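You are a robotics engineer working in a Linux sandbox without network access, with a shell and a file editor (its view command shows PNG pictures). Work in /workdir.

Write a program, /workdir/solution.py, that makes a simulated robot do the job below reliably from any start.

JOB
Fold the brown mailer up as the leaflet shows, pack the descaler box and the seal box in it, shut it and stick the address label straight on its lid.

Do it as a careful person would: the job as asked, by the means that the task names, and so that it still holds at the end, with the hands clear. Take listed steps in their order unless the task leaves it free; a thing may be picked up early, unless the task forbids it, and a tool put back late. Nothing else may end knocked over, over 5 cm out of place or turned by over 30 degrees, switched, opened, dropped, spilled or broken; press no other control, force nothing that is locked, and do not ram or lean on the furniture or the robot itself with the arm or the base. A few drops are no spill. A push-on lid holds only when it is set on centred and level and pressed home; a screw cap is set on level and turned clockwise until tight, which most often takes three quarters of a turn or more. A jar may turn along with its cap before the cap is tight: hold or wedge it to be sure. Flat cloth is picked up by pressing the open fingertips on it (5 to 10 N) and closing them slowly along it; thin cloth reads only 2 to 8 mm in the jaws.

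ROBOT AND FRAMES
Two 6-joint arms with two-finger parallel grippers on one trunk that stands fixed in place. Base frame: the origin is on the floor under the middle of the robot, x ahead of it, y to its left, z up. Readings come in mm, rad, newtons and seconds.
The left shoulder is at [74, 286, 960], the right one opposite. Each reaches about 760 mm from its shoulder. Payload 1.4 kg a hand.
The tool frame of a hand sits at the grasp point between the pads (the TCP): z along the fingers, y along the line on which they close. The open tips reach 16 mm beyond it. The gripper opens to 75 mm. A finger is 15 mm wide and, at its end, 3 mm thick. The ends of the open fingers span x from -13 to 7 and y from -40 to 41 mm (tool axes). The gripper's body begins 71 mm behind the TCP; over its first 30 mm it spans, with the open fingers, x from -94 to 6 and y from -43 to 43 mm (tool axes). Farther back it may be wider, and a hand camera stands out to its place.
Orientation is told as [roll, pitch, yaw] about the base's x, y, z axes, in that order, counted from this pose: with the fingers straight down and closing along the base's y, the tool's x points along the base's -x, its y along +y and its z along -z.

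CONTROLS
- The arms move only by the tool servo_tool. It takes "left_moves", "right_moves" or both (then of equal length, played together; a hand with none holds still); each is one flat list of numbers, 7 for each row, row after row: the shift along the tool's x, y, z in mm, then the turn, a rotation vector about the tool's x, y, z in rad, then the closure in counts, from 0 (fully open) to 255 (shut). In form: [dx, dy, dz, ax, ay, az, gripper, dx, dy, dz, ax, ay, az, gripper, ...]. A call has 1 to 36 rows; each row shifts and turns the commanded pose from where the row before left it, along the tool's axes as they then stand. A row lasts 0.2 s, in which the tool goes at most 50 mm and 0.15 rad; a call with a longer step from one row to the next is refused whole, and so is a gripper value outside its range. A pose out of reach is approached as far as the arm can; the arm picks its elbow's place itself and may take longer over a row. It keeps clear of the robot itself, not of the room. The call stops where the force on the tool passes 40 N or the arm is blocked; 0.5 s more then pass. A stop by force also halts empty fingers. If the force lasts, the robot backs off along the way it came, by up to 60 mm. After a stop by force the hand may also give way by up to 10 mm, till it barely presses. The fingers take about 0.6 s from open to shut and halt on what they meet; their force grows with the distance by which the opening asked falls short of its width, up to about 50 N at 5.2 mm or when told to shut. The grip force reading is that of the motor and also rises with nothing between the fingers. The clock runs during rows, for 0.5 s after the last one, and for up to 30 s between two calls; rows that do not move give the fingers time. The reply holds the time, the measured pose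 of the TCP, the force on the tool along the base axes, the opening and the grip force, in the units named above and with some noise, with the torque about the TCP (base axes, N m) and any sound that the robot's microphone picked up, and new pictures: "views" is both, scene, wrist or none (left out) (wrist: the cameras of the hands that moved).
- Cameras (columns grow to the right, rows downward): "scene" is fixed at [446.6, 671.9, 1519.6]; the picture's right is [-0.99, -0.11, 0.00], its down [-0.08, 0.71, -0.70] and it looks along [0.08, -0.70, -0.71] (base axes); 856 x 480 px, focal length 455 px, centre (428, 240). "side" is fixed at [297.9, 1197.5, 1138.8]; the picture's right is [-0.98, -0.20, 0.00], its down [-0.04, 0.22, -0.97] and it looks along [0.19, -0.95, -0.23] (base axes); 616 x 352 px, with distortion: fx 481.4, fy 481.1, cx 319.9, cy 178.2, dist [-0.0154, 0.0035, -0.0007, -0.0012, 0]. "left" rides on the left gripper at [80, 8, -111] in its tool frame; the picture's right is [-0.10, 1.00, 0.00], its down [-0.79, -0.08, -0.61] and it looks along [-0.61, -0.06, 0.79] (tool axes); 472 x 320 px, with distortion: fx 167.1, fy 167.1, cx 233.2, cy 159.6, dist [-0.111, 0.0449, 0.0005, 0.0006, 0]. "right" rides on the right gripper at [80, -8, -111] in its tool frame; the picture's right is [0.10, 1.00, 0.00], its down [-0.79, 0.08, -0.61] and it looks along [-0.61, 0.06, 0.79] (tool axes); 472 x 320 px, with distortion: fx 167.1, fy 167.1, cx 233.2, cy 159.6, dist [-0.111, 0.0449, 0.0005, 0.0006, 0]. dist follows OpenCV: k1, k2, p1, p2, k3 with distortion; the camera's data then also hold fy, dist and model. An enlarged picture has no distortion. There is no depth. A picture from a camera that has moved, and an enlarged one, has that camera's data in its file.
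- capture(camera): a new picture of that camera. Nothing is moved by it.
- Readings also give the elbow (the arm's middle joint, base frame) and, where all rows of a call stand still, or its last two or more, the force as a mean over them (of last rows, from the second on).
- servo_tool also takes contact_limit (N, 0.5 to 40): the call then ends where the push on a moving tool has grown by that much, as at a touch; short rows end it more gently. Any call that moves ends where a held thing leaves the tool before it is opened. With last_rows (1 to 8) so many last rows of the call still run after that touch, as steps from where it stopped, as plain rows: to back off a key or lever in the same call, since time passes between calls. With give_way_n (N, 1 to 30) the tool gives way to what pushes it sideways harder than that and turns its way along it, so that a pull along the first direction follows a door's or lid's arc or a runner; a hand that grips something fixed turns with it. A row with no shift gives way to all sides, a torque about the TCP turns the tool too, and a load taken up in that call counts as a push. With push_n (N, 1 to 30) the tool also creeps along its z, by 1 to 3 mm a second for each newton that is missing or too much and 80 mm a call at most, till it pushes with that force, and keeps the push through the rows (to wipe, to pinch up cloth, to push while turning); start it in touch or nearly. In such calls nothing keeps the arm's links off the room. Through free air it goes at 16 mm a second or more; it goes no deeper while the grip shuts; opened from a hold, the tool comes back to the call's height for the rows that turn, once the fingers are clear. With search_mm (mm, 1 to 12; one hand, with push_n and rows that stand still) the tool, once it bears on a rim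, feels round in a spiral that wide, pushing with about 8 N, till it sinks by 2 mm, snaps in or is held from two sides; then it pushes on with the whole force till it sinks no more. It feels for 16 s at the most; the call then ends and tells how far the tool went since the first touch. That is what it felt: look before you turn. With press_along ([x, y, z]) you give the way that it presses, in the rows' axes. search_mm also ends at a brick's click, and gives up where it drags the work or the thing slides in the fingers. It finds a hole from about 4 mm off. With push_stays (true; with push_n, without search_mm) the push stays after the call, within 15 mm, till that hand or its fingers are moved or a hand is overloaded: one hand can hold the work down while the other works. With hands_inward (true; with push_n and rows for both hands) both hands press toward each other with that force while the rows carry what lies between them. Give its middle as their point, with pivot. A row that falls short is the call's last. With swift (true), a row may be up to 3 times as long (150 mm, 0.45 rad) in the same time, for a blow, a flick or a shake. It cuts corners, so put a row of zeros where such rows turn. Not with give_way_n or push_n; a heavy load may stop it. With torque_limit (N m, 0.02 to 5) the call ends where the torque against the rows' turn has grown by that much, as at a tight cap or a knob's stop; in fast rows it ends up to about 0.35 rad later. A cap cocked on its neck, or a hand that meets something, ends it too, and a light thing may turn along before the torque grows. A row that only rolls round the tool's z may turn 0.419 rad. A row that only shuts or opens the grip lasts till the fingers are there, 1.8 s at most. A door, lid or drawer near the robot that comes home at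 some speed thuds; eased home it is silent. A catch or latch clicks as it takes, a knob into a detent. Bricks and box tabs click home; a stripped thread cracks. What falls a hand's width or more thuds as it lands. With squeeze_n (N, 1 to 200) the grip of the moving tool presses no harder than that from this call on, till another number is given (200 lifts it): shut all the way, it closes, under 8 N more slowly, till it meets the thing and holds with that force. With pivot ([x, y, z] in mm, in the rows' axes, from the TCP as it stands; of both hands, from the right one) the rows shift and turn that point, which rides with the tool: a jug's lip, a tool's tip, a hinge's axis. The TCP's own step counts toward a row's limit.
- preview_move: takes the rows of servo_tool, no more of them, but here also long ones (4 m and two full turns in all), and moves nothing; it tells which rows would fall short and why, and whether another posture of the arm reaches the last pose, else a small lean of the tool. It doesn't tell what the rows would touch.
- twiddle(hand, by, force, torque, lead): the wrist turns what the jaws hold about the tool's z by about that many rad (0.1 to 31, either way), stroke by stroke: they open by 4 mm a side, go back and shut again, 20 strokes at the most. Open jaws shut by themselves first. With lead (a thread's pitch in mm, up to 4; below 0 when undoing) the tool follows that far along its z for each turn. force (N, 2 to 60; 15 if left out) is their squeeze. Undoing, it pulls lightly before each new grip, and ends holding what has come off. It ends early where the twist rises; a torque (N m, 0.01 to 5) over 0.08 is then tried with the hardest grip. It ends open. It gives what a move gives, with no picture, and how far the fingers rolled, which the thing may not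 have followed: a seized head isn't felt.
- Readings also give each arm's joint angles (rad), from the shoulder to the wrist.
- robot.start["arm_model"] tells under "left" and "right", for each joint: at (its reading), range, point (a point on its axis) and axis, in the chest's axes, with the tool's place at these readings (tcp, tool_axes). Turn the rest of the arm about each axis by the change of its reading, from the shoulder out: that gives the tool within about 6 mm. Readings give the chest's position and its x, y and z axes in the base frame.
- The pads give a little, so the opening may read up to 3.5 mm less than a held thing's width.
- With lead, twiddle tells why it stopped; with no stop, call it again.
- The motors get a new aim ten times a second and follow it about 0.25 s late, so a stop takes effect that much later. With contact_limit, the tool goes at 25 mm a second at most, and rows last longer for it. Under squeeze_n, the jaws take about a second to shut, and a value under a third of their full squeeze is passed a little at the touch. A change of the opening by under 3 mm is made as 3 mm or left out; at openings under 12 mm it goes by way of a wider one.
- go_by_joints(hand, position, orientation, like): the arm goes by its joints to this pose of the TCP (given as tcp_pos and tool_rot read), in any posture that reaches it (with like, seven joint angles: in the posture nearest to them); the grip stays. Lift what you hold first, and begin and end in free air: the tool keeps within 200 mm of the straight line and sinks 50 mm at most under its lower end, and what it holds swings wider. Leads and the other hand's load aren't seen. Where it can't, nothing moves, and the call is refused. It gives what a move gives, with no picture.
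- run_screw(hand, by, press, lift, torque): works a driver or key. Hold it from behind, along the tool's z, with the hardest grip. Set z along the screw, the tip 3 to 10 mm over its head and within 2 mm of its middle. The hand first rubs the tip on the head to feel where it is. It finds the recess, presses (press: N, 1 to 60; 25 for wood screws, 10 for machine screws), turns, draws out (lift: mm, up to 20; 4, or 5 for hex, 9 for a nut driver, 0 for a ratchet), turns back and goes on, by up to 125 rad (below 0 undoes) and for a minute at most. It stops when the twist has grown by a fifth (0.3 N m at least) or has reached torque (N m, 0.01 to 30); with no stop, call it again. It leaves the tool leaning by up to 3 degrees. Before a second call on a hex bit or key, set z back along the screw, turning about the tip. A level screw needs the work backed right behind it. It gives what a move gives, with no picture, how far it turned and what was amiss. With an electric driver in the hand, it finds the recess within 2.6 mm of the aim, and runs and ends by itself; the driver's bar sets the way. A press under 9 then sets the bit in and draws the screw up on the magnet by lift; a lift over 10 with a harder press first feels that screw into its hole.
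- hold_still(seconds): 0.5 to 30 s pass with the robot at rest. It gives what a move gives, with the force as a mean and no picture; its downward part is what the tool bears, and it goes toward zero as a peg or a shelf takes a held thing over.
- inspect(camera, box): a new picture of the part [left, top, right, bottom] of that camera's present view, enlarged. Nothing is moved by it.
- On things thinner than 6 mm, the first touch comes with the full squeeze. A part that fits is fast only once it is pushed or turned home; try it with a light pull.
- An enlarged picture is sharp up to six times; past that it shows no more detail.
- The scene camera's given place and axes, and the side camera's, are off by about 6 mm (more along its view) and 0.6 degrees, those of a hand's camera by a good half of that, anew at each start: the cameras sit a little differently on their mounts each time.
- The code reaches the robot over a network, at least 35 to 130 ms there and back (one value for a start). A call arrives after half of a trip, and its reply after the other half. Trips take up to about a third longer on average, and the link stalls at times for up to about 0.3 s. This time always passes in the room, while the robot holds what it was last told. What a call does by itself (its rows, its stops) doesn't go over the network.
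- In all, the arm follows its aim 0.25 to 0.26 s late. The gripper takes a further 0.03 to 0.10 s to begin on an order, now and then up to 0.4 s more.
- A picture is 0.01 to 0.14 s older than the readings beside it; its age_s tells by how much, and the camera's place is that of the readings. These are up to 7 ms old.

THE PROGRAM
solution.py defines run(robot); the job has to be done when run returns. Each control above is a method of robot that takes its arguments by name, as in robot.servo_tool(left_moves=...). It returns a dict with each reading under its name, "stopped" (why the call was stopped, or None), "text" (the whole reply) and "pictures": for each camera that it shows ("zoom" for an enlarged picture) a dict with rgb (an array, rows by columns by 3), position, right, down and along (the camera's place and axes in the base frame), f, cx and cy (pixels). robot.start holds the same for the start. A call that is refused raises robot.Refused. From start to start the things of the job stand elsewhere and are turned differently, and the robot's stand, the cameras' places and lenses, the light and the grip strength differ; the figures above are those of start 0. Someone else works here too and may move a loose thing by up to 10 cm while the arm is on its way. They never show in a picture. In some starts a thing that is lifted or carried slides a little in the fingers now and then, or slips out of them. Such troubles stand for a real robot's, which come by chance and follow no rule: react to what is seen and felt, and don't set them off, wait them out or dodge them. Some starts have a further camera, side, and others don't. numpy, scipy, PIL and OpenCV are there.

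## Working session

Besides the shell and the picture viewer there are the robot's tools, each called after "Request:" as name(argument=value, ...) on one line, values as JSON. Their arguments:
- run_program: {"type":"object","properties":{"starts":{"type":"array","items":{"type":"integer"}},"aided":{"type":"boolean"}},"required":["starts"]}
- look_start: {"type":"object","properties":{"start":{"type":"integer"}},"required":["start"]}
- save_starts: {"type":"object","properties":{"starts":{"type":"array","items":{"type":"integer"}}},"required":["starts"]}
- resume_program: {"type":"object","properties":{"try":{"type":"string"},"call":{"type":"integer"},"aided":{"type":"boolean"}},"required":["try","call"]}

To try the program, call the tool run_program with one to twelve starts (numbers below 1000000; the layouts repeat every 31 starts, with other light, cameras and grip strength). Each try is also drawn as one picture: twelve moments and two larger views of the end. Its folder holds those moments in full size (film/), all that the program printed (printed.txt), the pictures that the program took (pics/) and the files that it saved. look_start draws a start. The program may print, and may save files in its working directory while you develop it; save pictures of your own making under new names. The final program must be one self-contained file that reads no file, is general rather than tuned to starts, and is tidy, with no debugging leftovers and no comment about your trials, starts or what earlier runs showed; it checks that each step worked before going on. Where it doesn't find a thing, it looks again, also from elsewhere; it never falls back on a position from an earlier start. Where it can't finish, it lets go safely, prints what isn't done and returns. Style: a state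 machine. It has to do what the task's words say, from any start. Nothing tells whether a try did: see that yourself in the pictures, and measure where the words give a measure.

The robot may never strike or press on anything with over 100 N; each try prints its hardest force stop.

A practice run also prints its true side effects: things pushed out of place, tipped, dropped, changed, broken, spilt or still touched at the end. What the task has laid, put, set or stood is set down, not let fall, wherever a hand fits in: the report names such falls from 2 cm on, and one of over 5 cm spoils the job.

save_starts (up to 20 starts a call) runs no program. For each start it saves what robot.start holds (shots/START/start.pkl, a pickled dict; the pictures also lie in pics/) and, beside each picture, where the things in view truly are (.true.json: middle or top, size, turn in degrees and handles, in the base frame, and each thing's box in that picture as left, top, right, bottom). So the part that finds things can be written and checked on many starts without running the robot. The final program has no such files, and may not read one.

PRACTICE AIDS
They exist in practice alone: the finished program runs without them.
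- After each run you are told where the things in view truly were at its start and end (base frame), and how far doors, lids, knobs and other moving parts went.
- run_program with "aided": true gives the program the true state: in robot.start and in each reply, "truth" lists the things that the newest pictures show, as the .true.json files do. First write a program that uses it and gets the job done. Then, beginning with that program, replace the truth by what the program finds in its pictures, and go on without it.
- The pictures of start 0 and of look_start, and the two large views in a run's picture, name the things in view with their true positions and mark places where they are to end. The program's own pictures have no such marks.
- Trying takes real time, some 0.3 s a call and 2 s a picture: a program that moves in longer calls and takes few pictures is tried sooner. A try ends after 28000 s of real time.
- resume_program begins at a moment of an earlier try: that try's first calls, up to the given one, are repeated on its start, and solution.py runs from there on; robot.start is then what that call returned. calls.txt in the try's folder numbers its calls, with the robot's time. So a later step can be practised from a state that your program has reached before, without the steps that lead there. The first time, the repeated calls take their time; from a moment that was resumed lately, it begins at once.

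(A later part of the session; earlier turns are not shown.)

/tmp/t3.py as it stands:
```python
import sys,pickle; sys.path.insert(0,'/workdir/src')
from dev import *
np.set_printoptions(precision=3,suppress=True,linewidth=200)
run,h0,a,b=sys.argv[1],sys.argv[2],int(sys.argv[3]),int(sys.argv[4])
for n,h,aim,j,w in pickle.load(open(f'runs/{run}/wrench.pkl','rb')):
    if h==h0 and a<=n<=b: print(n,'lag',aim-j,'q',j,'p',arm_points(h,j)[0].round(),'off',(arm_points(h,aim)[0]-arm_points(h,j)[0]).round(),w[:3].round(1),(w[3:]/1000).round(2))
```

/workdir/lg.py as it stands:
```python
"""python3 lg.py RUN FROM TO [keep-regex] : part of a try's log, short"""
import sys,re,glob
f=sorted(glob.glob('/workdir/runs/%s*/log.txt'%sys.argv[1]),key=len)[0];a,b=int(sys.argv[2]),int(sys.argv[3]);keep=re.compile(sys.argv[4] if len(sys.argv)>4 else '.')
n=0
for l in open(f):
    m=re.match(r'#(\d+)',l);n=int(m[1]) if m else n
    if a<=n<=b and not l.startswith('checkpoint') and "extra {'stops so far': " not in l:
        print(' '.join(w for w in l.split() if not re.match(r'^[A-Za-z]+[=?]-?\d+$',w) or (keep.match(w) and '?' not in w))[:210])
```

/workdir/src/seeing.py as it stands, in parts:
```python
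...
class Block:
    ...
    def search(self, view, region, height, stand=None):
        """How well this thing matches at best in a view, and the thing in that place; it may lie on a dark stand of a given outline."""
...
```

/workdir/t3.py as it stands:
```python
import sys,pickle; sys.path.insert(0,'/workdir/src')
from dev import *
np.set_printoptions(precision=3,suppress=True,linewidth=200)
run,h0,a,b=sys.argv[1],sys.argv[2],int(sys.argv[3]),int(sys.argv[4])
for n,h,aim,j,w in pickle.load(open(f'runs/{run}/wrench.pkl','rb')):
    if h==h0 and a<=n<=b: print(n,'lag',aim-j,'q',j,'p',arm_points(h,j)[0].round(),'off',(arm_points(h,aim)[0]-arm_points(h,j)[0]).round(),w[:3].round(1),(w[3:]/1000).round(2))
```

```bash
cd /workdir && sed -n '/def fold_ear(/,/def stand_back_wall/p' src/folding.py; python3 lg.py 117_start87 700 730 '^(LID|rw|lw)' | cut -c1-260; grep -h "stopped" runs/117_start88/log.txt | cut -c1-250
```

```text
    def fold_ear(self, side, wall, most=150):
        """Sweeps an ear round with the closed fingertips, so far that it springs back to about square."""
        hands, s, ear = self.hands, SIGN[side], f"{side} {wall} ear"
        start, (u, v), leans = EAR_STROKES[wall]

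        def pushing(angle, off=0.0):
            along_u, along_v, facing = (np.interp(angle, EAR_KNOTS, values) for values in zip(*leans))
            axes = self.mailer.place.axes @ leaning(s * along_u, along_v, vec(*polar(facing), 0) * [s, 1, 1])
            return self.pushing(ear, (s * u, v - (angle - 60) / 20 * (wall == "back")), axes, angle, off=off)

        self.follow()
        ready = pushing(start, 14)
        beside = ready.shifted(self.mailer.place.axes @ vec(s * 12, 10, 4) * (wall == "back"))
        self.swing(side, ready.shifted(-70 * ready.axes[:, 2] + 15 * Z))
        hands.move(speed=100, **{side: beside.shifted(-35 * ready.axes[:, 2])})
        hands.settle(side, within=2)
        hands.move(speed=100, **{side: [beside, ready]})
        self.show("ready", side)
        for angles in np.array_split(np.linspace(start, most, 14), 5):
            self.follow()
            hands.move(speed=70, **{side: [pushing(angle) for angle in angles]})
            hands[side].correct(gain=0.5)
            self.show(f"ear {angles[-1]:.0f}", side)
        hands.settle(side, within=1.5, tries=2)
        self.show("most", side)
        hands.move(speed=80, **{side: [pushing(angle, 2) for angle in (most - 15, 105, 85)]})
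        self.lift_off(side, -70 * hands[side].goal.axes[:, 2])
        self.mailer.angles[ear] = 0.54 * most

    def raise_side(self, side, target=None):
        """Scoops up a side's inner wall, grips it, and draws the outer wall up by it while the mailer slides to the target."""
        hands, holder, s = self.hands, OTHER[side], SIGN[side]
        self.follow()
        down, place, skew, inner = hands[holder].goal, self.mailer.place, 0.65 * V, f"{side} inner"

        def folded(outer, rolled):
            return self.mailer.folded({f"{side} outer": outer, f"{side} rim": rolled / 2, inner: rolled / 2})

        outward, axes = s * place.axes[:, 0], folded(8, 54).gripping(inner, (0, 0), skew).axes

        def on_edge(angle, gap, off=0.0):
            along, up = polar(angle)
            force = min(1.6, angle / 15) * (along * Z - up * outward) - 1.5 * along * (along * outward + up * Z)
            return Goal(place(s * (164 + (66 + off) * along), -8, 14 - 4 * up + 66 * up), axes, gap,
                        vec(0, np.sign(axes[:, 1] @ outward) * gap / 2, 6), 0 * Z if off else force)

        self.swing(side, on_edge(0, 60, 14).shifted(60 * Z))
        rolled = self.mailer.angles[f"{holder} outer"] > 45
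        lifted = place.raised(8, vec(-s * (HALF_WIDTH if rolled else SIDE_EDGE), 0, 0), about(V, -(2.2 if rolled else 1.5) * s))
        hands.move(speed=80, **{side: on_edge(0, 60, 14), holder: down.carried(place, lifted, force=Z)})
        hands.settle(side, within=2)
        self.show("beside", side, holder)
        hands.move(speed=40, **{side: on_edge(0, 60, -5)})
        hands[side].correct([Z], gain=0.5)
        hands.move(speed=40, **{side: [on_edge(4, 60, -5), on_edge(14, 60)]})
        self.show("on edge", side, holder)
        hands.move(speed=60, **{side: on_edge(30, 60), holder: down})
        for angle, gap in ((30, 60), (45, 50), (60, 40), (68, 30)):
            hands.track(side, [on_edge(angle, gap)])
            self.show(f"scooped {angle}", side, holder)

        def pulling(outer, rolled, gap=0.0, force=0.0):
            state = folded(outer, rolled)
            return state.gripping(inner, (214 * s, -8), skew, gap).but(force=force * state.poses()[f"{side} outer"][0][:, 2])

        self.follow()
        hands.track(side, [pulling(5, 57, 26)])
        hands.settle(side, within=2)
        self.show("round", side)
        self.close_on(side, pulling(5, 57))
        self.show("gripped", side)
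        hands[side].trim = np.zeros(6)
        hands.move(speed=60, **{side: [pulling(20, 48, force=1.5), pulling(35, 38, force=2)]})
        self.show("pulled", side, holder)
        if target:
            self.carry(target, helped=True)
            self.show("carried", side, holder)
        for outer, rolled in ((55, 25), (75, 12), (88, 2), (96, -4)):
            self.follow()
            hands.move(speed=60, **{side: pulling(outer, rolled, force=1.5 + outer / 60)})
            turn = folded(outer, rolled).poses()[f"{side} outer"][0]
            hands[side].correct([turn[:, 0], turn[:, 1]], gain=0.6)
            self.show(f"outer {outer}", side, holder)
            if np.linalg.norm(hands[side].miss()[:3]) > 45:
                break
        hands[side].trim = np.zeros(6)
        hands.move(speed=80, **{side: [pulling(75, 12, force=1), pulling(55, 25)]})
        hands[side].holding = False
        hands.move(dwell=2, **{side: pulling(55, 25, 40)})
        hands.move(**{side: pulling(55, 25, 40).shifted(50 * Z)})
        self.mailer = folded(45, 20)
        self.look({f"{side} outer": 20, f"{side} rim": 10, "back": 5})

    def stand_back_wall(self, side):
#700 sweep 140 |r e1,1,1 F-1,0,-0 o6 |l e-1,-1,1 F1,1,-14 o31 g2.4 | 398,163,741 y-89 LID=-1 rw=137
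#701 sweep 154 |r e3,5,-1 F-2,-0,-1 o6 |l e-1,-1,1 F1,1,-14 o31 g2.4 | 398,163,742 y-89 LID=-3 rw=152
#702 pinched 8.4 |r e4,4,-3 F-1,-0,-0 o7 |l e-1,-1,1 F1,1,-14 o31 g2.2 | 398,163,742 y-89 LID=-1 rw=172
#707 seen q0.65 [400.9 166.9] -88.4 rw=43 | 398,163,742 y-89 lw=89 rw=91
#707 MARK folding_right_wing t1051 | 398,163,742 y-89 lw=89 rw=91
#711 seen q0.67 [399.4 167.8] -89.4 rw=34 | 398,163,742 y-89 lw=89
Trouble in folding right wing: the right hand closed on nothing
#718 TROUBLE the right hand closed on nothing ['198, in folding_right_wing', '487, in fold_wing', '498, in crease_wing', '472, in crease']
#718 trouble |l e-1,-1,1 F1,1,-14 o32 g2.2 |r e-2,2,2 F-0,0,-1 o2 | 398,163,742 y-89 rw=91
#728 seen q0.88 [401.6 167.9] -88.3 | 398,163,741 y-89 lw=89
   #317 extra {'stopped in row 3 (right hand)': 'the held thing left the tool; the commanded pose is now the measured one'}
   #332 extra {'stopped in row 2 (right hand)': 'the held thing left the tool; the commanded pose is now the measured one'}
   #333 extra {'stopped (right hand)': 'the held thing left the tool; the commanded pose is now the measured one'}
   #435 extra {'stopped in row 2 (left hand)': 'the held thing left the tool; the commanded pose is now the measured one'}
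   #787 extra {'stopped in row 3 (right hand)': 'the force on the tool passed its limit at 40 N (the readings are from after the stop); the commanded pose is now the measured one'}
```

```bash
cd /workdir && for r in runs/117_start* runs/115_start* runs/112_start7[016] ; do echo == $r; grep -E 'MARK rolling_(right|left)| stood |roll \((180|150|105|63)' $r/log.txt | python3 -c "
import sys,re
side=None
for l in sys.stdin:
    m=re.search(r'rolling_(\w)',l)
    if m: side=m[1].upper()
    g=lambda k:(re.search(r' %s%s([=?]-?\d+)'%(side,k),l) or [0,'=0'])[1]
    tag=l.split('|')[0].split()
    e=re.search(r' e(\S+)',l)
    print(('\n  ' if m else '')+(side+':' if m else ''.join(tag[1:]).replace('roll',''))+(' e'+e[1] if e and 'roll (' in l else ''),'O%s T%s I%s'%(g('O'),g('T'),g('I')),end=' | ')
print()
"; done
```

```text
== runs/117_start86

  R: O=42 T=6 I=13 | stood O=26 T=6 I=13 | (180,88) e-2,3,6 O=21 T=19 I=39 | (150,105) e-9,-5,-2 O=35 T=5 I=16 | (105,120) e-3,-0,4 O=54 T=6 I=16 | (63,108) e-12,-3,23 O=90 T=7 I=16 | 
  R: O?24 T?31 I?24 | 
  R: O?24 T?31 I?24 | 
== runs/117_start87

  R: O=42 T=5 I=8 | stood O=41 T=5 I=8 | (180,88) e6,-2,-1 O=41 T=5 I=8 | (150,105) e-2,1,3 O=61 T=5 I=8 | (105,120) e-2,-0,3 O=82 T=7 I=9 | (63,108) e3,-4,-4 O=90 T=24 I=21 | 
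  L: O?47 T=10 I=9 | (180,88) e-2,-3,-4 O=41 T=10 I=9 | (150,105) e3,-2,-1 O=59 T=11 I=10 | (105,120) e1,-1,2 O=79 T=13 I=12 | (63,108) e1,-2,-3 O=90 T=26 I=24 | 
== runs/117_start88

  R: O=42 T=6 I=11 | stood O=42 T=6 I=11 | (180,88) e4,0,-1 O=41 T=6 I=11 | (150,105) e-3,-2,1 O=60 T=6 I=11 | (105,120) e-2,-2,1 O=81 T=8 I=13 | (63,108) e1,-4,-7 O=90 T=23 I=28 | 
  L: O?47 T=11 I=8 | (180,88) e-2,-1,-3 O=42 T=11 I=8 | (150,105) e1,-1,-1 O=58 T=11 I=9 | (105,120) e1,0,3 O=79 T=13 I=11 | (63,108) e-0,-2,-3 O=90 T=26 I=22 | 
== runs/117_start89

  R: O=42 T=14 I=4 | stood O=41 T=14 I=4 | (180,88) e2,1,2 O=41 T=14 I=4 | (150,105) e-2,2,5 O=59 T=14 I=4 | (105,120) e-1,-1,2 O=79 T=18 I=6 | (63,108) e3,-3,-6 O=90 T=34 I=14 | 
  L: O?51 T=6 I=8 | (180,88) e-2,-2,-4 O=42 T=6 I=8 | (150,105) e3,-1,-0 O=61 T=7 I=8 | (105,120) e2,-2,1 O=82 T=8 I=10 | (63,108) e-1,-1,-2 O=90 T=25 I=22 | 
== runs/117_start90

  R: O=42 T=7 I=8 | stood O=40 T=6 I=8 | (180,88) e3,-1,-3 O=40 T=6 I=8 | (150,105) e-1,-0,2 O=59 T=7 I=9 | (105,120) e0,-1,0 O=80 T=9 I=10 | (63,108) e4,-3,-6 O=90 T=25 I=22 | 
  L: O?51 T=7 I=7 | (180,88) e-3,-1,-4 O=42 T=8 I=7 | (150,105) e1,-1,-1 O=60 T=8 I=7 | (105,120) e3,-2,1 O=82 T=10 I=9 | (63,108) e-2,-3,-4 O=90 T=28 I=20 | 
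== runs/117_start91

  R: O=42 T=5 I=8 | stood O=42 T=5 I=8 | (180,88) e2,1,2 O=45 T=5 I=8 | (150,105) e-3,-0,3 O=64 T=5 I=8 | (105,120) e-4,-2,2 O=85 T=7 I=10 | (63,108) e3,-3,-7 O=90 T=31 I=22 | 
  L: O?48 T=7 I=10 | stood O=38 T=7 I=10 | (180,88) e-3,-1,-3 O=41 T=7 I=10 | (150,105) e2,-1,-0 O=59 T=7 I=10 | (105,120) e2,-2,2 O=81 T=9 I=12 | (63,108) e-1,-2,-3 O=90 T=24 I=24 | 
== runs/115_start64

  R: O=42 T=14 I=4 | stood O=34 T=14 I=4 | (180,88) e4,0,-5 O=35 T=14 I=4 | (150,105) e-3,1,2 O=55 T=14 I=4 | (105,120) e1,1,1 O=75 T=17 I=5 | (63,108) e2,-4,-5 O=90 T=29 I=12 | 
  L: O?52 T=5 I=9 | (180,88) e-3,-1,-4 O=43 T=5 I=9 | (150,105) e2,-2,-1 O=62 T=6 I=9 | (105,120) e5,-1,1 O=84 T=8 I=11 | (63,108) e-4,-1,-1 O=90 T=24 I=23 | 
== runs/115_start72

  R: O=43 T=4 I=7 | stood O=42 T=4 I=7 | (180,88) e5,1,-2 O=43 T=4 I=7 | (150,105) e-2,-0,3 O=63 T=4 I=8 | (105,120) e32,17,-17 O=64 T=4 I=6 | (63,108) e40,35,-6 O=66 T=2 I=3 | 
  L: O?46 T=9 I=12 | (180,88) e-2,-2,-4 O=41 T=9 I=12 | (150,105) e2,-2,-1 O=58 T=9 I=12 | (105,120) e0,-1,2 O=78 T=11 I=15 | (63,108) e-1,-2,-3 O=90 T=22 I=28 | 
== runs/115_start80

  R: O=42 T=5 I=12 | stood O=41 T=5 I=12 | (180,88) e2,0,-2 O=41 T=5 I=12 | (150,105) e1,-0,2 O=58 T=5 I=12 | (105,120) e-3,-1,3 O=81 T=7 I=14 | (63,108) e3,-4,-7 O=90 T=21 I=28 | 
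  L: O?53 T=4 I=9 | (180,88) e-1,-2,-5 O=43 T=4 I=9 | (150,105) e5,-2,0 O=62 T=4 I=9 | (105,120) e3,-1,5 O=83 T=6 I=11 | (63,108) e-2,-1,-4 O=90 T=24 I=24 | 
== runs/115_start81

  R: O=42 T=5 I=13 | stood O=41 T=5 I=13 | (180,88) e1,0,-1 O=41 T=5 I=13 | (150,105) e-1,-1,1 O=59 T=5 I=13 | (105,120) e-2,-2,0 O=80 T=7 I=15 | (63,108) e2,-3,-5 O=90 T=18 I=30 | 
  L: O?48 T=13 I=6 | (180,88) e-4,-2,-5 O=43 T=13 I=6 | (150,105) e1,-1,-1 O=59 T=13 I=6 | (105,120) e2,-2,3 O=80 T=16 I=8 | (63,108) e-1,-3,-3 O=90 T=30 I=19 | 
== runs/115_start84

  R: O=43 T=8 I=7 | stood O=42 T=8 I=7 | (180,88) e5,1,-1 O=42 T=8 I=7 | (150,105) e1,1,1 O=60 T=8 I=7 | (105,120) e-0,-1,-0 O=82 T=10 I=8 | (63,108) e3,-3,-5 O=90 T=30 I=20 | 
  L: O?45 T=19 I=2 | (180,88) e-2,-1,-2 O=41 T=19 I=2 | (150,105) e2,-0,-1 O=56 T=19 I=2 | (105,120) e1,-3,1 O=76 T=23 I=4 | (63,108) e1,-1,1 O=90 T=34 I=9 | 
== runs/115_start85

  R: O=42 T=6 I=7 | stood O=42 T=6 I=7 | (180,88) e3,1,-1 O=43 T=6 I=7 | (150,105) e-3,-0,4 O=62 T=6 I=7 | (105,120) e-2,-1,2 O=83 T=9 I=9 | (63,108) e3,-2,-4 O=90 T=29 I=20 | 
  L: O?45 T=17 I=4 | (180,88) e-3,-2,-4 O=41 T=17 I=4 | (150,105) e2,-3,-1 O=57 T=17 I=4 | (105,120) e1,0,4 O=77 T=21 I=5 | (63,108) e-1,-2,-2 O=90 T=34 I=12 | 
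== runs/112_start70

  R: O=42 T=6 I=11 | stood O=41 T=6 I=11 | (180,88) e3,-2,-2 O=41 T=6 I=11 | (150,105) e-2,-0,1 O=60 T=6 I=11 | (105,120) e-2,-2,-0 O=81 T=8 I=13 | (63,108) e3,-3,-5 O=90 T=23 I=27 | 
  L: O?52 T=6 I=9 | (180,88) e-3,-2,-6 O=41 T=6 I=9 | (150,105) e2,-2,-1 O=60 T=7 I=9 | (105,120) e1,-2,1 O=81 T=9 I=11 | (63,108) e-1,-2,-2 O=90 T=24 I=23 | 
== runs/112_start71

  R: O=42 T=7 I=8 | stood O=41 T=7 I=8 | (180,88) e2,1,-1 O=43 T=7 I=8 | (150,105) e-4,-1,1 O=61 T=7 I=8 | (105,120) e-2,-3,1 O=82 T=9 I=9 | (63,108) e2,-4,-8 O=90 T=31 I=21 | 
  L: O?50 T=8 I=9 | (180,88) e-1,1,-2 O=42 T=8 I=9 | (150,105) e2,-2,-0 O=60 T=9 I=9 | (105,120) e3,-2,3 O=81 T=11 I=11 | (63,108) e-1,-2,-1 O=90 T=24 I=24 | 
== runs/112_start76

  R: O=42 T=6 I=12 | stood O=41 T=6 I=12 | (180,88) e6,1,-3 O=41 T=6 I=12 | (150,105) e-1,-1,1 O=61 T=6 I=12 | (105,120) e-3,-0,4 O=82 T=8 I=14 | (63,108) e3,-3,-6 O=90 T=23 I=29 | 
  L: O?49 T=6 I=10 | (180,88) e-1,-2,-3 O=40 T=6 I=10 | (150,105) e1,-2,0 O=59 T=7 I=10 | (105,120) e3,-1,2 O=81 T=9 I=12 | (63,108) e-2,-1,-2 O=90 T=22 I=25 | 
```

```bash
cd /workdir && cat src/mailer.py; python3 lg.py 117_start86 285 327 '^(B|F|R[OTI]|r[bf]e)' | cut -c1-200; python3 t3.py 117_start86 right 343 350 | cut -c1-200
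```

```text
from geometry import *

# ---------------------------------------------------------------- the mailer
# Its own axes: u to its right, v toward its lid, from the middle of its floor.

CARD = 3.0
WALL = 63.0
HALF_DEPTH, HALF_WIDTH, EAR_HINGE, WING_HINGE = 61.5, 98.3, 94.8, 87.0
LID_HINGE, FLAP_HINGE, FLAP_EDGE, SIDE_EDGE = 124.4, 244.6, 303.0, 230.3
SIGN = {"left": -1, "right": 1}


def symmetric(half):
    return half + [(-u, v) for u, v in half[::-1]]


def panel_table():
    """name: (parent, a point of the hinge, the way in which the panel lies from it, corners)"""
    ear = [(EAR_HINGE, 64.5), (149, 64.5), (153, 68.5), (153, 106), (129, 120), (EAR_HINGE, 122)]
    wing = [(WING_HINGE, 128), (100, 131), (115, 140), (130, 158), (142, 178), (142, 220), (WING_HINGE, 238)]
    panels = {
        "floor": (None, (0, 0), Y, symmetric([(HALF_WIDTH, -HALF_DEPTH), (HALF_WIDTH, HALF_DEPTH)])),
        "front": ("floor", (0, -HALF_DEPTH), -Y, symmetric([(95, -LID_HINGE), (95, -HALF_DEPTH)])),
        "back": ("floor", (0, HALF_DEPTH), Y, symmetric([(95, HALF_DEPTH), (95, LID_HINGE)])),
        "lid": ("back", (0, LID_HINGE), Y, symmetric([(88, LID_HINGE), (88, FLAP_HINGE)])),
        "flap": ("lid", (0, FLAP_HINGE), Y, symmetric([(83, FLAP_HINGE), (83, 283), (77, 297), (63, FLAP_EDGE)])),
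    }
    for side, s in SIGN.items():
        for name, parent, hinge, corners in (
                ("front ear", "front", EAR_HINGE, [(u, -v) for u, v in ear[::-1]]),
                ("back ear", "back", EAR_HINGE, ear),
                ("wing", "lid", WING_HINGE, wing),
                ("outer", "floor", HALF_WIDTH, [(HALF_WIDTH, -63), (161.4, -63), (161.4, 63), (HALF_WIDTH, 63)]),
                ("rim", f"{side} outer", 161.4, [(161.4, -59), (168.2, -59), (168.2, 59), (161.4, 59)]),
                ("inner", f"{side} rim", 168.2, [(168.2, -59), (230, -56), (230, 56), (168.2, 59)])):
            panels[f"{side} {name}"] = parent, (s * hinge, 0), s * X, [(s * u, v) for u, v in corners[::s]]
    return panels


PANELS = panel_table()


def crease_length(panel):
    _, _, outward, corners = PANELS[panel]
    return np.ptp(np.array(corners) @ np.cross(outward, Z)[:2])


def panel_poses(angles):
    """For each panel the turn and shift that take its points from the flat blank to the folded mailer."""
    poses = {}
    for name, (parent, hinge, outward, _) in PANELS.items():
        turn, shift = poses.get(parent, (np.eye(3), np.zeros(3)))
        fold, pivot = about(np.cross(outward, Z), angles.get(name, 0.0)), vec(*hinge, CARD / 2)
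        poses[name] = turn @ fold, shift + turn @ (pivot - fold @ pivot)
    return poses


def blank_outline(step=3.0):
    """Points on the flat blank's upper edge, and the way along the edge (card on the left) at each."""
    lines = [[(11, -124.4), (95, -124.4)], [(95, -122), (129, -120), (153, -106), (153, -68.5)],
             [(168.2, -59), (230, -56), (230, -48)], [(230, -17), (230, 17)], [(230, 48), (230, 56), (168.2, 59)],
             [(153, 68.5), (153, 106), (129, 120), (105, 121.4)], [(115, 140), (130, 158), (142, 178), (142, 220), (90, 237)],
             [(83, 247), (83, 283), (77, 297), (63, 303), (0, 303)]]
    points, ways = [], []
    for line in lines + [[(-u, v) for u, v in line[::-1]] for line in lines]:
        for a, b in zip(line, line[1:]):
            a, b = vec(*a, CARD), vec(*b, CARD)
            count = max(1, int(np.linalg.norm(b - a) / step))
            points += [a + (b - a) * (i + 0.5) / count for i in range(count)]
            ways += [unit(b - a)] * count
    return np.array(points), np.array(ways)
#285 ear 150 |r e1,-2,-2 F0,-1,0 o5 | 384,281,742 y-87 B=80 F=90 rbe=79 rfe=152
#287 most |r e-2,-3,1 F1,-1,0 o2 | 384,281,742 y-87 B=80 F=90 rbe=79 rfe=151
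#289 MARK raising_right_side t504 | 384,281,742 y-87 B=80 F=90 rbe=79 rfe=84
#293 set down |l e-4,-3,-3 F0,-0,-15 o29 g2.3 | 409,333,742 y-87 B=83 F=90 rfe=84
#296 seen q0.71 [402.8 337. ] -86.0 rbe=79 rfe=81 | 409,333,742 y-87 B=83 F=90 rfe=84
#299 beside |r e-1,-1,0 F0,0,-1 o5 |l e-3,-3,-2 F1,0,1 o3 g2.3 | 409,334,750 y-86 t5 B=83 F=86 rbe=79 rfe=84
#301 on edge |r e-0,3,-4 F-0,-1,2 o17 |l e-3,-3,-2 F1,0,0 o3 g2.3 | 409,335,750 y-86 t5 B=83 F=85 rbe=79 rfe=84 RI=1 RO=3 RT=1
#303 scooped 30 |r e-4,0,-3 F1,-2,3 o18 |l e-6,-5,-3 F1,-0,-16 o28 g2.3 | 406,339,742 y-86 B=84 F=91 rbe=79 rfe=84 RI=6 RO=12 RT=6
#304 scooped 45 |r e0,-1,-2 F-0,-1,2 o16 |l e-6,-5,-3 F1,-0,-16 o28 g2.3 | 406,339,742 y-86 B=84 F=91 rbe=79 rfe=84 RI=8 RO=17 RT=8
#305 scooped 60 |r e6,-1,0 F-2,0,-0 o16 |l e-6,-5,-3 F1,-0,-16 o28 g2.3 | 407,339,741 y-86 B=84 F=90 rbe=79 rfe=84 RI=10 RO=21 RT=11
#306 scooped 68 |r e5,1,2 F-3,1,-1 o16 |l e-6,-5,-3 F1,-0,-16 o28 g2.3 | 407,339,741 y-86 B=84 F=90 rbe=79 rfe=84 RI=11 RO=24 RT=13
#309 round |r e12,4,-4 F-5,1,-3 o21 | 407,339,742 y-86 B=84 F=90 rbe=79 rfe=84 RI=10 RO=12 RT=10
#310 gripped |r e-1,4,5 F-3,0,-2 o10 g2.3 | 407,339,741 y-86 B=84 F=90 rbe=79 rfe=84 RI=35 RO=7 RT=18
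#311 pulled |r e-5,4,7 F-1,-1,1 o13 g2.3 |l e-6,-6,-3 F1,-0,-16 o28 g2.3 | 406,339,742 y-86 B=84 F=91 rbe=79 rfe=87 RI=20 RO=41 RT=9
#317 set down |l e-2,-4,-3 F2,-0,-13 o23 g2.3 | 395,245,742 y-78 t1 B=83 F=91 rbe=79 rfe=87 RI=19 RO=42 RT=9
#317 carried |r e-1,5,10 F-2,0,-0 o12 g2.3 |l e-2,-4,-3 F2,-0,-13 o23 g2.3 | 395,245,742 y-78 t1 B=83 F=91 rbe=79 rfe=87 RI=19 RO=42 RT=9
#318 outer 55 |r e-4,4,4 F-1,-1,1 o16 g2.3 |l e-2,-4,-2 F2,-0,-13 o23 g2.3 | 395,245,742 y-78 B=82 F=90 rbe=83 rfe=88 RI=13 RO=59 RT=6
#319 outer 75 |r e-1,5,2 F-2,-1,1 o17 g2.3 |l e-1,-4,-2 F2,-0,-13 o23 g2.3 | 395,245,742 y-78 B=82 F=90 rbe=86 rfe=88 RI=8 RO=75 RT=3
#320 outer 88 |r e-0,5,3 F-2,-1,-0 o17 g2.3 |l e-1,-4,-2 F2,-0,-13 o23 g2.3 | 395,245,742 y-78 F=90 rbe=88 rfe=89 RI=3 RO=86
#321 outer 96 |r e4,5,3 F-3,-1,-1 o20 g2.3 |l e-1,-4,-2 F2,-0,-13 o23 g2.3 | 395,245,741 y-79 F=90 rbe=90 rfe=90 RI=1 RO=90 RT=1
#327 seen q0.67 [389.5 248.7] -78.0 | 395,245,742 y-79 B=81 F=90 rbe=79 rfe=86 RI=13 RO=42 RT=6
#327 MARK raising_right_side t550 | 395,245,742 y-79 B=81 F=90 rbe=79 rfe=86 RI=13 RO=42 RT=6
#327 MARK rolling_right_side t550 | 395,245,742 y-79 B=81 F=90 rbe=79 rfe=86 RI=13 RO=42 RT=6
343 lag [-0.004  0.013  0.    -0.008  0.007 -0.002] q [ 0.638  0.573  1.87  -0.022  1.67   0.663] p [434.  31. 832.] off [ 0. -1. -5.] [-1.  -1.2  1.3] [-0.01  0.03  0.06]
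344 lag [-0.     0.013 -0.008 -0.008  0.013 -0.002] q [ 0.629  0.587  1.878 -0.03   1.671  0.661] p [435.  26. 824.] off [ 1.  3. -2.] [ 0.2 -1.6  2. ] [ 0.    0.03 -0.01]
345 lag [ 0.005  0.012 -0.012 -0.01   0.014 -0.003] q [ 0.629  0.589  1.874 -0.029  1.677  0.66 ] p [435.  27. 825.] off [ 0.  6. -0.] [-2.  -3.9  1.8] [0.   0.02 0.03]
346 lag [ 0.01   0.012 -0.009 -0.012  0.013  0.   ] q [ 0.631  0.588  1.867 -0.028  1.68   0.656] p [436.  29. 827.] off [-2.  8. -1.] [-2.8 -4.7  1.6] [0.07 0.02 0.02]
347 lag [ 0.013  0.012 -0.006 -0.015  0.016  0.004] q [ 0.633  0.588  1.866 -0.028  1.676  0.657] p [435.  30. 827.] off [-4.  9. -1.] [-0.3 -3.9  2. ] [0.01 0.07 0.03]
348 lag [ 0.008  0.018 -0.004 -0.008  0.013  0.003] q [ 0.663  0.595  1.855 -0.086  1.72   0.73 ] p [431.  57. 839.] off [-4.  5. -6.] [-0.7 -3.3  3.8] [0.01 0.05 0.03]
349 lag [ 0.003  0.003 -0.    -0.012  0.007  0.003] q [ 0.692  0.623  1.854 -0.166  1.798  0.821] p [418.  85. 842.] off [-1.  3.  1.] [-1.8 -1.2  0. ] [-0.02  0.03  0.  ]
350 lag [ 0.007  0.011 -0.006 -0.004  0.013  0.007] q [ 0.724  0.666  1.854 -0.333  1.841  0.956] p [415. 119. 853.] off [-4.  5. -2.] [ 1.5  0.9 -0.2] [-0.09 -0.02 -0.03]
```

```bash
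cd /workdir && grep -E '^#(397|402|404|419|424|426) ' runs/117_start86/log.txt | cut -c1-220; echo; grep -n -A22 'MARK rolling_right' runs/115_start72/log.txt | cut -c1-200 | sed -E 's/ l[a-zA-Z]+[=?]-?[0-9]+//g'; echo; python3 lg.py 117_start88 770 815 '^(LID|TF)' | cut -c1-220
```

```text
#397   seen q0.31 [404.9 253.2] -76.6  | 410,251,741 y-77 B?85 F?72 lbe?-28 lfe=-1 LI=1 LT=1 LID?1 rbe?79 rfe?84 RI?26 RO?24 RT?31 TF?1
#402   seen q0.45 [405.4 253.5] -76.4 ro=27 rr=-15 ri=68 | 410,251,741 y-77 B=85 F=72 lbe?-28 lfe=-1 LI?1 LT?1 rbe=79 rfe=84 RI=24 RO?24 RT?31 TF=1
#404   seen q0.45 [405.4 253.5] -76.4 ro=27 rr=-15 ri=68 | 410,251,741 y-77 B=85 F=72 lbe?-28 lfe=-1 LI?1 LT?1 rbe=79 rfe=84 RI=24 RO?24 RT?31 TF=1
#419   seen q0.43 [400.9 253.7] -75.4  | 406,251,741 y-76 B?85 F?56 lbe?-28 lfe=-1 LI=1 LT=1 rbe?79 rfe?83 RI?24 RO?24 RT?31 TF?1
#424   seen q0.43 [400.9 253.7] -75.4 ro=26 rr=-15 ri=68 | 406,251,741 y-76 B=85 F=56 lbe?-28 lfe=-1 LI?1 LT?1 rbe=79 rfe=83 RI=24 RO?24 RT?31 TF=1
#426   seen q0.43 [400.8 253.9] -75.4 ro=27 rr=-16 ri=68 | 406,251,741 y-76 B=85 F=56 lbe?-28 lfe=-1 LI?1 LT?1 rbe=79 rfe=83 RI=24 RO?24 RT?31 TF=1

197:#417 MARK rolling_right_side t683 | 374,247,742 y-77 B=86 F=90 LID?1 rbe=82 rfe=86 RI=7 RO=43 RT=4
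198-checkpoint rolling_right_side call 417
199-#423 ear |r e-3,-2,-2 F0,1,-1 o4 g2.2 | 375,247,742 y-78 B=86 F=90 LID=1 rbe=90 rfe=86 RI=7 RO=42 RT=4
200-#424 stood |r e-0,1,-0 F0,-1,-1 o27 g2.2 | 375,247,742 y-78 B=92 F=90 LID=1 rbe=90 rfe=86 RI=7 RO=42 RT=4
201-#431 roll (180, 88) |r e5,1,-2 F-1,1,-1 o2 | 375,247,742 y-78 B=92 F=90 LID?1 rbe=88 rfe=86 RI=7 RO=43 RT=4
202-#432 roll (150, 105) |r e-2,-0,3 F-1,0,-0 o3 | 375,247,742 y-78 B=92 F=90 LID?1 rbe=88 rfe=87 RI=8 RO=63 RT=4
203-#433 roll (105, 120) |r e32,17,-17 F-9,1,-1 o39 | 379,257,742 y-74 B=92 F=89 LID?1 rbe=88 rfe=87 RI=6 RO=64 RT=4
204-#434 roll (63, 108) |r e40,35,-6 F-18,2,-6 o71 | 377,287,742 y-69 B=91 F=88 LID?1 rbe=88 rfe=87 RI=3 RO=66 RT=2
205-#435 roll (45, 85) |r e-27,-23,0 F3,-5,3 o23 | 370,296,742 y-71 B=82 F=89 LID?1 rbe=90 rfe=93 RI=21 rw=7 RO=90 RT=47
206-#436 roll (42, 64) |r e-33,-23,7 F-2,1,-4 o21 | 370,296,741 y-71 B=82 F=89 LID?1 rbe=90 rfe=90 RI=26 rw=7 RO=90 RT=64
207-#437 roll (48, 40) |r e-34,-15,4 F0,1,-3 o27 | 370,296,742 y-71 B=83 F=89 LID?1 rbe=89 rfe=89 RI=56 rw=7 RO=90 RT=72
208-#438 roll (54, 20) |r e-27,-18,1 F2,0,-3 o30 | 370,296,742 y-71 B=83 F=89 LID?1 rbe=89 rfe=89 RI=72 rw=7 RO=88 RT=86
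209-#439 roll (56, 8) |r e-25,-17,9 F2,1,-4 o43 | 370,295,742 y-72 B=84 F=89 LID?1 rbe=89 rfe=89 RI=78 rw=7 RO=89 RT=87
210-#441 low |r e-10,-12,-1 F3,2,-3 o46 | 375,279,742 y-74 B=84 F=88 LID?1 rbe=89 rfe=89 RI=79 rw=7 RO=89 RT=85
211-#442 close 65 |r e-14,-12,-1 F4,2,-2 o43 | 376,275,742 y-75 B=84 F=88 LID?1 rbe=89 rfe=89 RI=82 rw=7 RO=89 RT=84
212-#443 close 74 |r e-19,-12,-1 F4,2,-2 o47 | 377,272,742 y-75 B=84 F=88 LID?1 rbe=89 rfe=89 RI=84 rw=7 RO=89 RT=82
213-#444 close 82 |r e-18,-11,-0 F4,2,-2 o46 | 377,270,742 y-75 B=84 F=88 LID?1 rbe=89 rfe=89 RI=102 rw=7 RO=89 RT=71
214-#445 pinched [95. -0.  7.] |r e-15,-11,-1 F4,2,-2 o48 g8.6 |l e-14,5,-2 F1,-1,-15 o32 g2.2 | 379,266,742 y-76 B=84 F=88 LID?1 rbe=89 rfe=89 RI=108 rw=7 RO=90 RT=71
215-#448 shut 9.2 g9.3 |r e0,-8,2 F-1,3,-2 o8 | 379,267,741 y-76 B=84 F=88 LID?1 rbe=89 rfe=89 RI=101 rw=7 RO=90 RT=78
216-#449 palm -8.0 g9.6 0 |r e-1,-9,2 F-1,3,-10 o53 | 379,267,741 y-76 B=84 F=88 LID?1 rbe=89 rfe=89 RI=101 rw=7 RO=90 RT=79
217-   #450 extra {'heard': 'click, click'}
218-#450 palm -14.0 g9.6 2 |r e-2,-9,1 F-1,3,-16 o94 | 379,267,741 y-76 B=87 F=88 LID?1 rbe=89 rfe=89 RI=100 rw=7 RO=90 RT=79
219-#457   seen q0.66 [390.7 257.4] -76.9 ro=92 | 379,266,742 y-76 B=87 F=88 LID?1 rbe=89 rfe=89 RI=100 rw=7 RO=89 RT=79

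#772 proud -2.7 |l e-0,1,-3 F0,0,-9 o14 | 375,195,741 y-86 LID=91 TF=88
#775 seen q0.79 [373.8 199.7] -85.9 | 375,195,741 y-86
#775 MARK peeling_label t1222 | 375,195,741 y-86
#778 close 0.89 1.00 [377.2 -92.1 827. ] -19.7 true [376.0, -97.0, 827.0] -20.0
#779 plan (2.1083333333333334, 'right', (50, 36, 70, 1), (30, 24, 70, 1), 180)
#785 astride |r e-1,0,-0 F-0,1,-1 o2 | 375,195,741 y-86 LID=91 TF=88
#787 extra {'stopped in row 3 (right hand)': 'the force on the tool passed its limit at 40 N (the readings are from after the stop); the commanded pose is now the measured one'}
#795 MARK sticking_label t1264 | 375,195,741 y-86 LID=91 TF=88
#796 feeder 101 69 of 226
#798 seen q0.71 [373.6 199.8] -85.9 | 375,195,741 y-86 LID=91 TF=88
#807 hangs 1.00 askew 11.7 [354.3 180.6 860. ] 107.0 true [356.0, 175.0, 857.0] 97.0
#815 hangs 1.00 askew -0.4 [354.2 187.7 857.8] 95.0 true [356.0, 182.0, 855.0] 85.0
```

```bash
cd /workdir && cat src/seeing.py
```

```text
from cameras import *

# ---------------------------------------------------------------- seeing the folded mailer


def panel_edges(step=4.0):
    """For each panel, points round the edge of both its faces, and the way along the edge at each."""
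    edges = {}
    for name, (*_, corners) in PANELS.items():
        points, ways = [], []
        for a, b in zip(corners, corners[1:] + corners[:1]):
            a, b = vec(*a, 0), vec(*b, 0)
            count = max(1, int(np.linalg.norm(b - a) / step))
            points += [a + (b - a) * (i + 0.5) / count for i in range(count)]
            ways += [unit(b - a)] * count
        edges[name] = np.vstack([points, points + CARD * Z]), np.vstack([ways, ways])
    return edges


def panel_rings():
    """Each panel's outline, with enough points on it to bend in a wide lens."""
    return {name: np.array([vec(*a, CARD / 2) + vec(*np.subtract(b, a), 0) * t
                            for a, b in zip(corners, corners[1:] + corners[:1]) for t in (0, 0.25, 0.5, 0.75)])
            for name, (*_, corners) in PANELS.items()}


def panel_grids(step=14.0):
    """Points spread over each panel."""
    grid = np.mgrid[-240:240:step, -130:310:step].reshape(2, -1).T
    return {name: np.vstack([RINGS[name]] + [vec(*p, CARD / 2) for p in grid if cv2.pointPolygonTest(np.float32(corners), p, False) > 0])
            for name, (*_, corners) in PANELS.items()}


EDGES, RINGS = panel_edges(), panel_rings()
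GRIDS = panel_grids()


class Mailer:
    """Where the mailer lies and how far each of its creases is folded, in degrees."""

    def __init__(self, place, angles=()):
        self.place, self.angles = place, {**dict.fromkeys(PANELS, 0.0), **dict(angles)}

    def changed(self, change, names):
        angles = {**self.angles, **{name: self.angles[name] + more for name, more in zip(names, change[3:])}}
        return Mailer(self.place.moved(*change[:3]), {**angles, "lid": min(90, angles["lid"])})

    def folded(self, angles, place=None):
        return Mailer(place or self.place, {**self.angles, **angles})

    def gripping(self, panel, spot, skew, gap=0.0, flat_side=None):
        """The goal with a spot of a panel between the pads. The fingers point toward its crease and along skew;
        unless told otherwise, their flat side faces away from skew."""
        turn, shift = self.poses()[panel]
        axes = tool_axes(skew - PANELS[panel][2], -skew if flat_side is None else flat_side)
        return Goal(turn @ vec(*spot, CARD / 2) + shift, turn @ axes, gap, np.zeros(3))

    def poses(self):
        return {name: (self.place.axes @ turn, self.place(shift)) for name, (turn, shift) in panel_poses(self.angles).items()}

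    def point(self, panel, u, v, w=CARD / 2):
        turn, shift = self.poses()[panel]
        return turn @ vec(u, v, w) + shift

    def edges(self):
        poses = self.poses()
        return (np.vstack([EDGES[name][0] @ turn.T + shift for name, (turn, shift) in poses.items()]),
                np.vstack([EDGES[name][1] @ turn.T for name, (turn, _) in poses.items()]))

    def spheres(self):
        points = np.vstack([GRIDS[name] @ turn.T + shift for name, (turn, shift) in self.poses().items()])
        return np.c_[points, np.full(len(points), 3.0)]

    def faces(self, finely=False):
        return [(RINGS[name] + w * Z) @ turn.T + shift for name, (turn, shift) in self.poses().items()
                for w in ((-CARD / 2, CARD / 2) if finely else (0,))]

    def looks(self, view):
        """How much each pixel looks like this thing, the image in which its edges show, and the pixels that tell nothing."""
        return view.camera.card(), view.camera.warmth(), view.hidden | view.camera.dark(2) | (cv2.dilate(view.camera.blue(), np.ones((9, 9))) > 0.6)


class Block:
    """A carton or the label: its size, its colour, and where the middle of its top lies."""

    def __init__(self, name, size, colour=None, place=None):
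        self.name, self.size, self.colour, self.place = name, vec(*size), colour, place
        self.outline = np.array([(1, 1), (-1, 1), (-1, -1), (1, -1)]) * self.size[:2] / 2

    def at(self, place):
        return type(self)(self.name, self.size, self.colour, place)

    def changed(self, change, names):
        return self.at(self.place.moved(*change))

    def lines(self, count):
        top, share = np.c_[self.outline, np.zeros(4)], np.linspace(0, 1, count, endpoint=False)[:, None]
        bottom = top - self.size[2] * Z
        ends = [*zip(top, np.roll(top, -1, 0)), *zip(bottom, np.roll(bottom, -1, 0)), *zip(top, bottom)]
        return [self.place(a + (b - a) * share) for a, b in ends[:12 if self.size[2] else 4]]

    def edges(self):
        lines = [line[2:-1:1 if k < 8 else 3] for k, line in enumerate(self.lines(20))]
        return np.vstack(lines), np.vstack([np.tile(unit(line[1] - line[0]), (len(line), 1)) for line in lines])

    def faces(self, finely=False):
        top = np.vstack(self.lines(4)[:4])
        return [top - depth * self.place.axes[:, 2] for depth in np.linspace(0, self.size[2], 1 + int(self.size[2] / 2))]

    def gaps(self, spheres):
        beyond = abs(self.place.local(spheres[:, :3]) + self.size[2] / 2 * Z) - self.size / 2
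        return np.linalg.norm(np.maximum(beyond, 0), axis=1) + np.minimum(beyond.max(1), 0) - spheres[:, 3]

    def looks(self, view):
        tint = self.colour(view.camera)
        return np.clip(tint, 0, 1), tint, view.hidden

    def search(self, view, region, height, stand=None):
        """How well this thing matches at best in a view, and the thing in that place; it may lie on a dark stand of a given outline."""
        likeness, _, hidden = self.looks(view)
        against = 1 - likeness if stand is None else view.camera.black()
        score, place = match_shape(view.camera, np.float32((likeness - against) / 2 * (hidden == 0)), [self.outline],
                                   12 if stand is None else stand, height, region, 3.0, range(-180, 0 if stand is None else 180, 6))
        return score, self.at(place)


class Sheet(Block):
    """The label in hand: it may turn and tilt about the spot by which it is held, and hang in the hand's shadow."""

    def changed(self, change, names):
        spot, (rise, bend, twist) = vec(0, -28, 0), change[3:]
        place = self.place.moved(*change[:3])
        place.axes = place.axes @ about(X, bend) @ about(Y, twist)
        place.origin = self.place(spot) + vec(*change[:2], rise) - place.axes @ spot
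        return self.at(place)

    def looks(self, view):
        least = view.camera.filled(view.camera.image.min(2))
        pixels = view.camera.project(self.place(np.mgrid[-24:25:4, -8:36:4, :1].reshape(3, -1).T))
        tint = (least / np.percentile(sample(least, pixels), 70) - 0.4) / 0.5
        return np.clip(tint, 0, 1), tint, view.hidden


def silhouette(thing, camera, scale, finely=False):
    mask = np.zeros([int(n * scale) for n in camera.image.shape[:2]], np.uint8)
    for face in thing.faces(finely):
        cv2.fillPoly(mask, [np.int32(np.clip((camera.project(face) + 0.5) * scale - 0.5, -4000, 4000) * 16)], 1, shift=4)
    return mask


class View:
    """A camera in its true place, and which of its pixels the robot hides."""

    def __init__(self, camera, hidden):
        self.camera, self.hidden = camera, np.uint8(hidden)


def cover_best(sights, thing, names, spread):
    """Moves a thing and what is doubtful of its shape, step by smaller step, till its silhouette covers its colour best."""
    change, ballots = np.zeros(len(spread)), []
    for camera, likeness, _, hidden in sights:
        scale = (200 if isinstance(thing, Mailer) else 470) / camera.image.shape[1]
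        size = [int(n * scale) for n in camera.image.shape[1::-1]]
        ballots.append((camera, scale, cv2.resize((likeness - 0.5) * (hidden == 0), size, interpolation=cv2.INTER_AREA)))

    def merit(x):
        moved = thing.changed(x, names)
        return sum((votes * silhouette(moved, camera, scale)).sum() for camera, scale, votes in ballots) - 2 * ((x / spread) ** 2).sum()

    best = merit(change)
    for size in (1, 0.5, 0.25, 0.25, 0.12):
        for k in range(len(spread)):
            shares = np.arange(-3, 3.1, 0.25) if size == 1 and spread[k] > 30 else (-2, -1, -0.5, 0.5, 1, 2)
            for trial in [change + np.eye(len(spread))[k] * spread[k] * size * share for share in shares]:
                score = merit(trial)
                if score > best:
                    best, change = score, trial
    return change


def fit_outline(sights, thing, names, spread):
    """The thing with its outline laid on the edges in the pictures, and the share of that outline that was found."""
    change = cover_best(sights, thing, names, spread)
    for reach in (6, 4, 3, 2):
        guess, found, expected = thing.changed(change, names), [], 0
        points, ways = guess.edges()
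        for camera, likeness, image, hidden in sights:
            cover = silhouette(guess, camera, 2.0, True)
            pixels, normals = camera.normals(points, ways)
            normals *= np.where(sample(cover, 2 * (pixels + 3 * normals) + 0.5) > 0, -1, 1)[:, None]
            covered = [sample(cover, 2 * (pixels + k * normals) + 0.5) > 0 for k in (-3, 0.9, 2, 4)]
            seen = covered[0] & ~np.any(covered[1:], 0) & camera.shows(pixels) & (sample(hidden, pixels) == 0)
            if seen.sum() > 10:
                edges, fall = find_edges(image, pixels[seen], normals[seen], reach)
                clear = (fall > 0.2 * np.percentile(fall, 75)) & (sample(likeness, edges - 3 * normals[seen]) > 0.2)
                found.append((camera, np.flatnonzero(seen)[clear], edges[clear], normals[seen][clear]))
                expected += seen.sum()
        if not found:
            return thing, 0.0

        def misfit(x):
            points = thing.changed(x, names).edges()[0]
            return np.concatenate([((camera.project(points[used]) - edges) * normals).sum(1)
                                   for camera, used, edges, normals in found] + [x / spread])

        fit = least_squares(misfit, change, loss="cauchy", f_scale=max(0.7, reach / 4), x_scale=spread, ftol=1e-4)
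        change = fit.x
    return thing.changed(change, names), (abs(fit.fun[:-len(spread)]) < 1.5).sum() / expected


def fit_thing(views, thing, doubts, drift=8.0):
    """The thing as the views show it, and the share of its outline found; the doubts tell how far each measure may be off.
    Where the fit is poor, the thing is also sought closer to where it should be, and farther from there."""
    sights, best = [(view.camera, *thing.looks(view)) for view in views], (thing, -1.0)
    for reach in (drift, drift / 4, drift + 30):
        found, share = fit_outline(sights, thing, list(doubts), vec(reach, reach, min(10, reach / 2.5), *doubts.values()))
        if share > best[1] + 0.08:
            best = found, share
        if best[1] > 0.6:
            break
    return best


class Eyes:
    """Takes pictures and puts their cameras in their true places."""

    def __init__(self, hands):
        self.hands, self.robot = hands, hands.robot
        self.gains = {name: colour_gains(name, self.robot.start["pictures"][name]) for name in ("scene", *SIGN)}
        self.scene = Camera(self.robot.start["pictures"]["scene"], self.gains["scene"])
        self.scene_error = np.zeros(6), self.scene.position

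    def picture(self, name):
        return Camera(self.robot.capture(camera=name)["pictures"][name], self.gains[name])

    def share_hidden(self, spheres):
        """How much of the table the spheres hide from the scene camera."""
        rays = np.mgrid[220:700:30, -400:500:30, TABLE:TABLE + 1].reshape(3, -1).T - self.scene.position
        rays /= np.linalg.norm(rays, axis=1, keepdims=True)
        centres = spheres[:, :3] - self.scene.position
        return ((centres**2).sum(1) - (rays @ centres.T) ** 2 < (spheres[:, 3] + 15) ** 2).any(1).mean()

    def robot_mask(self, camera, sides):
        mask = np.zeros(camera.image.shape[:2], np.uint8)
        for arm in (self.hands[side] for side in sides):
            for sphere in arm_spheres(arm.side, arm.joints + arm.errors[:6], arm.gap):
                centre = sphere[:3] + arm.errors[6:9]
                depth = (centre - camera.position) @ camera.axes[:, 2]
                if depth > 1.5 * sphere[3]:
                    radius = (sphere[3] + 5) / depth * camera.focal[0] + 2
                    cv2.circle(mask, [int(v) for v in camera.project(centre)], int(radius), 1, -1)
        return mask

    def hand_view(self, side):
        arm, camera = self.hands[side], self.picture(side)
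        true = true_camera(arm, camera, joints_of_picture(arm, camera), arm.errors)
        hidden = hand_mask(in_hand(camera, side, arm.errors[11:]), arm.gap) | self.robot_mask(true, set(SIGN) - {side})
        return View(true, hidden)

    def scene_view(self, centre=None, half=300.0):
        if centre is None:
            camera = self.picture("scene")
        else:
            given = self.scene.moved(*self.scene_error)
            pixels = given.project(centre + half * np.array([X, -X, Y, -Y, 0.8 * Z]))
            size = vec(*self.scene.image.shape[1::-1])
            box = np.r_[np.clip(pixels.min(0), 0, size - 40), np.clip(pixels.max(0), 40, size)]
            camera = Camera(self.robot.inspect(camera="scene", box=[int(v) for v in box])["pictures"]["zoom"], self.gains["scene"])
        camera = camera.moved(*self.scene_error)
        return View(camera, self.robot_mask(camera, SIGN))
```

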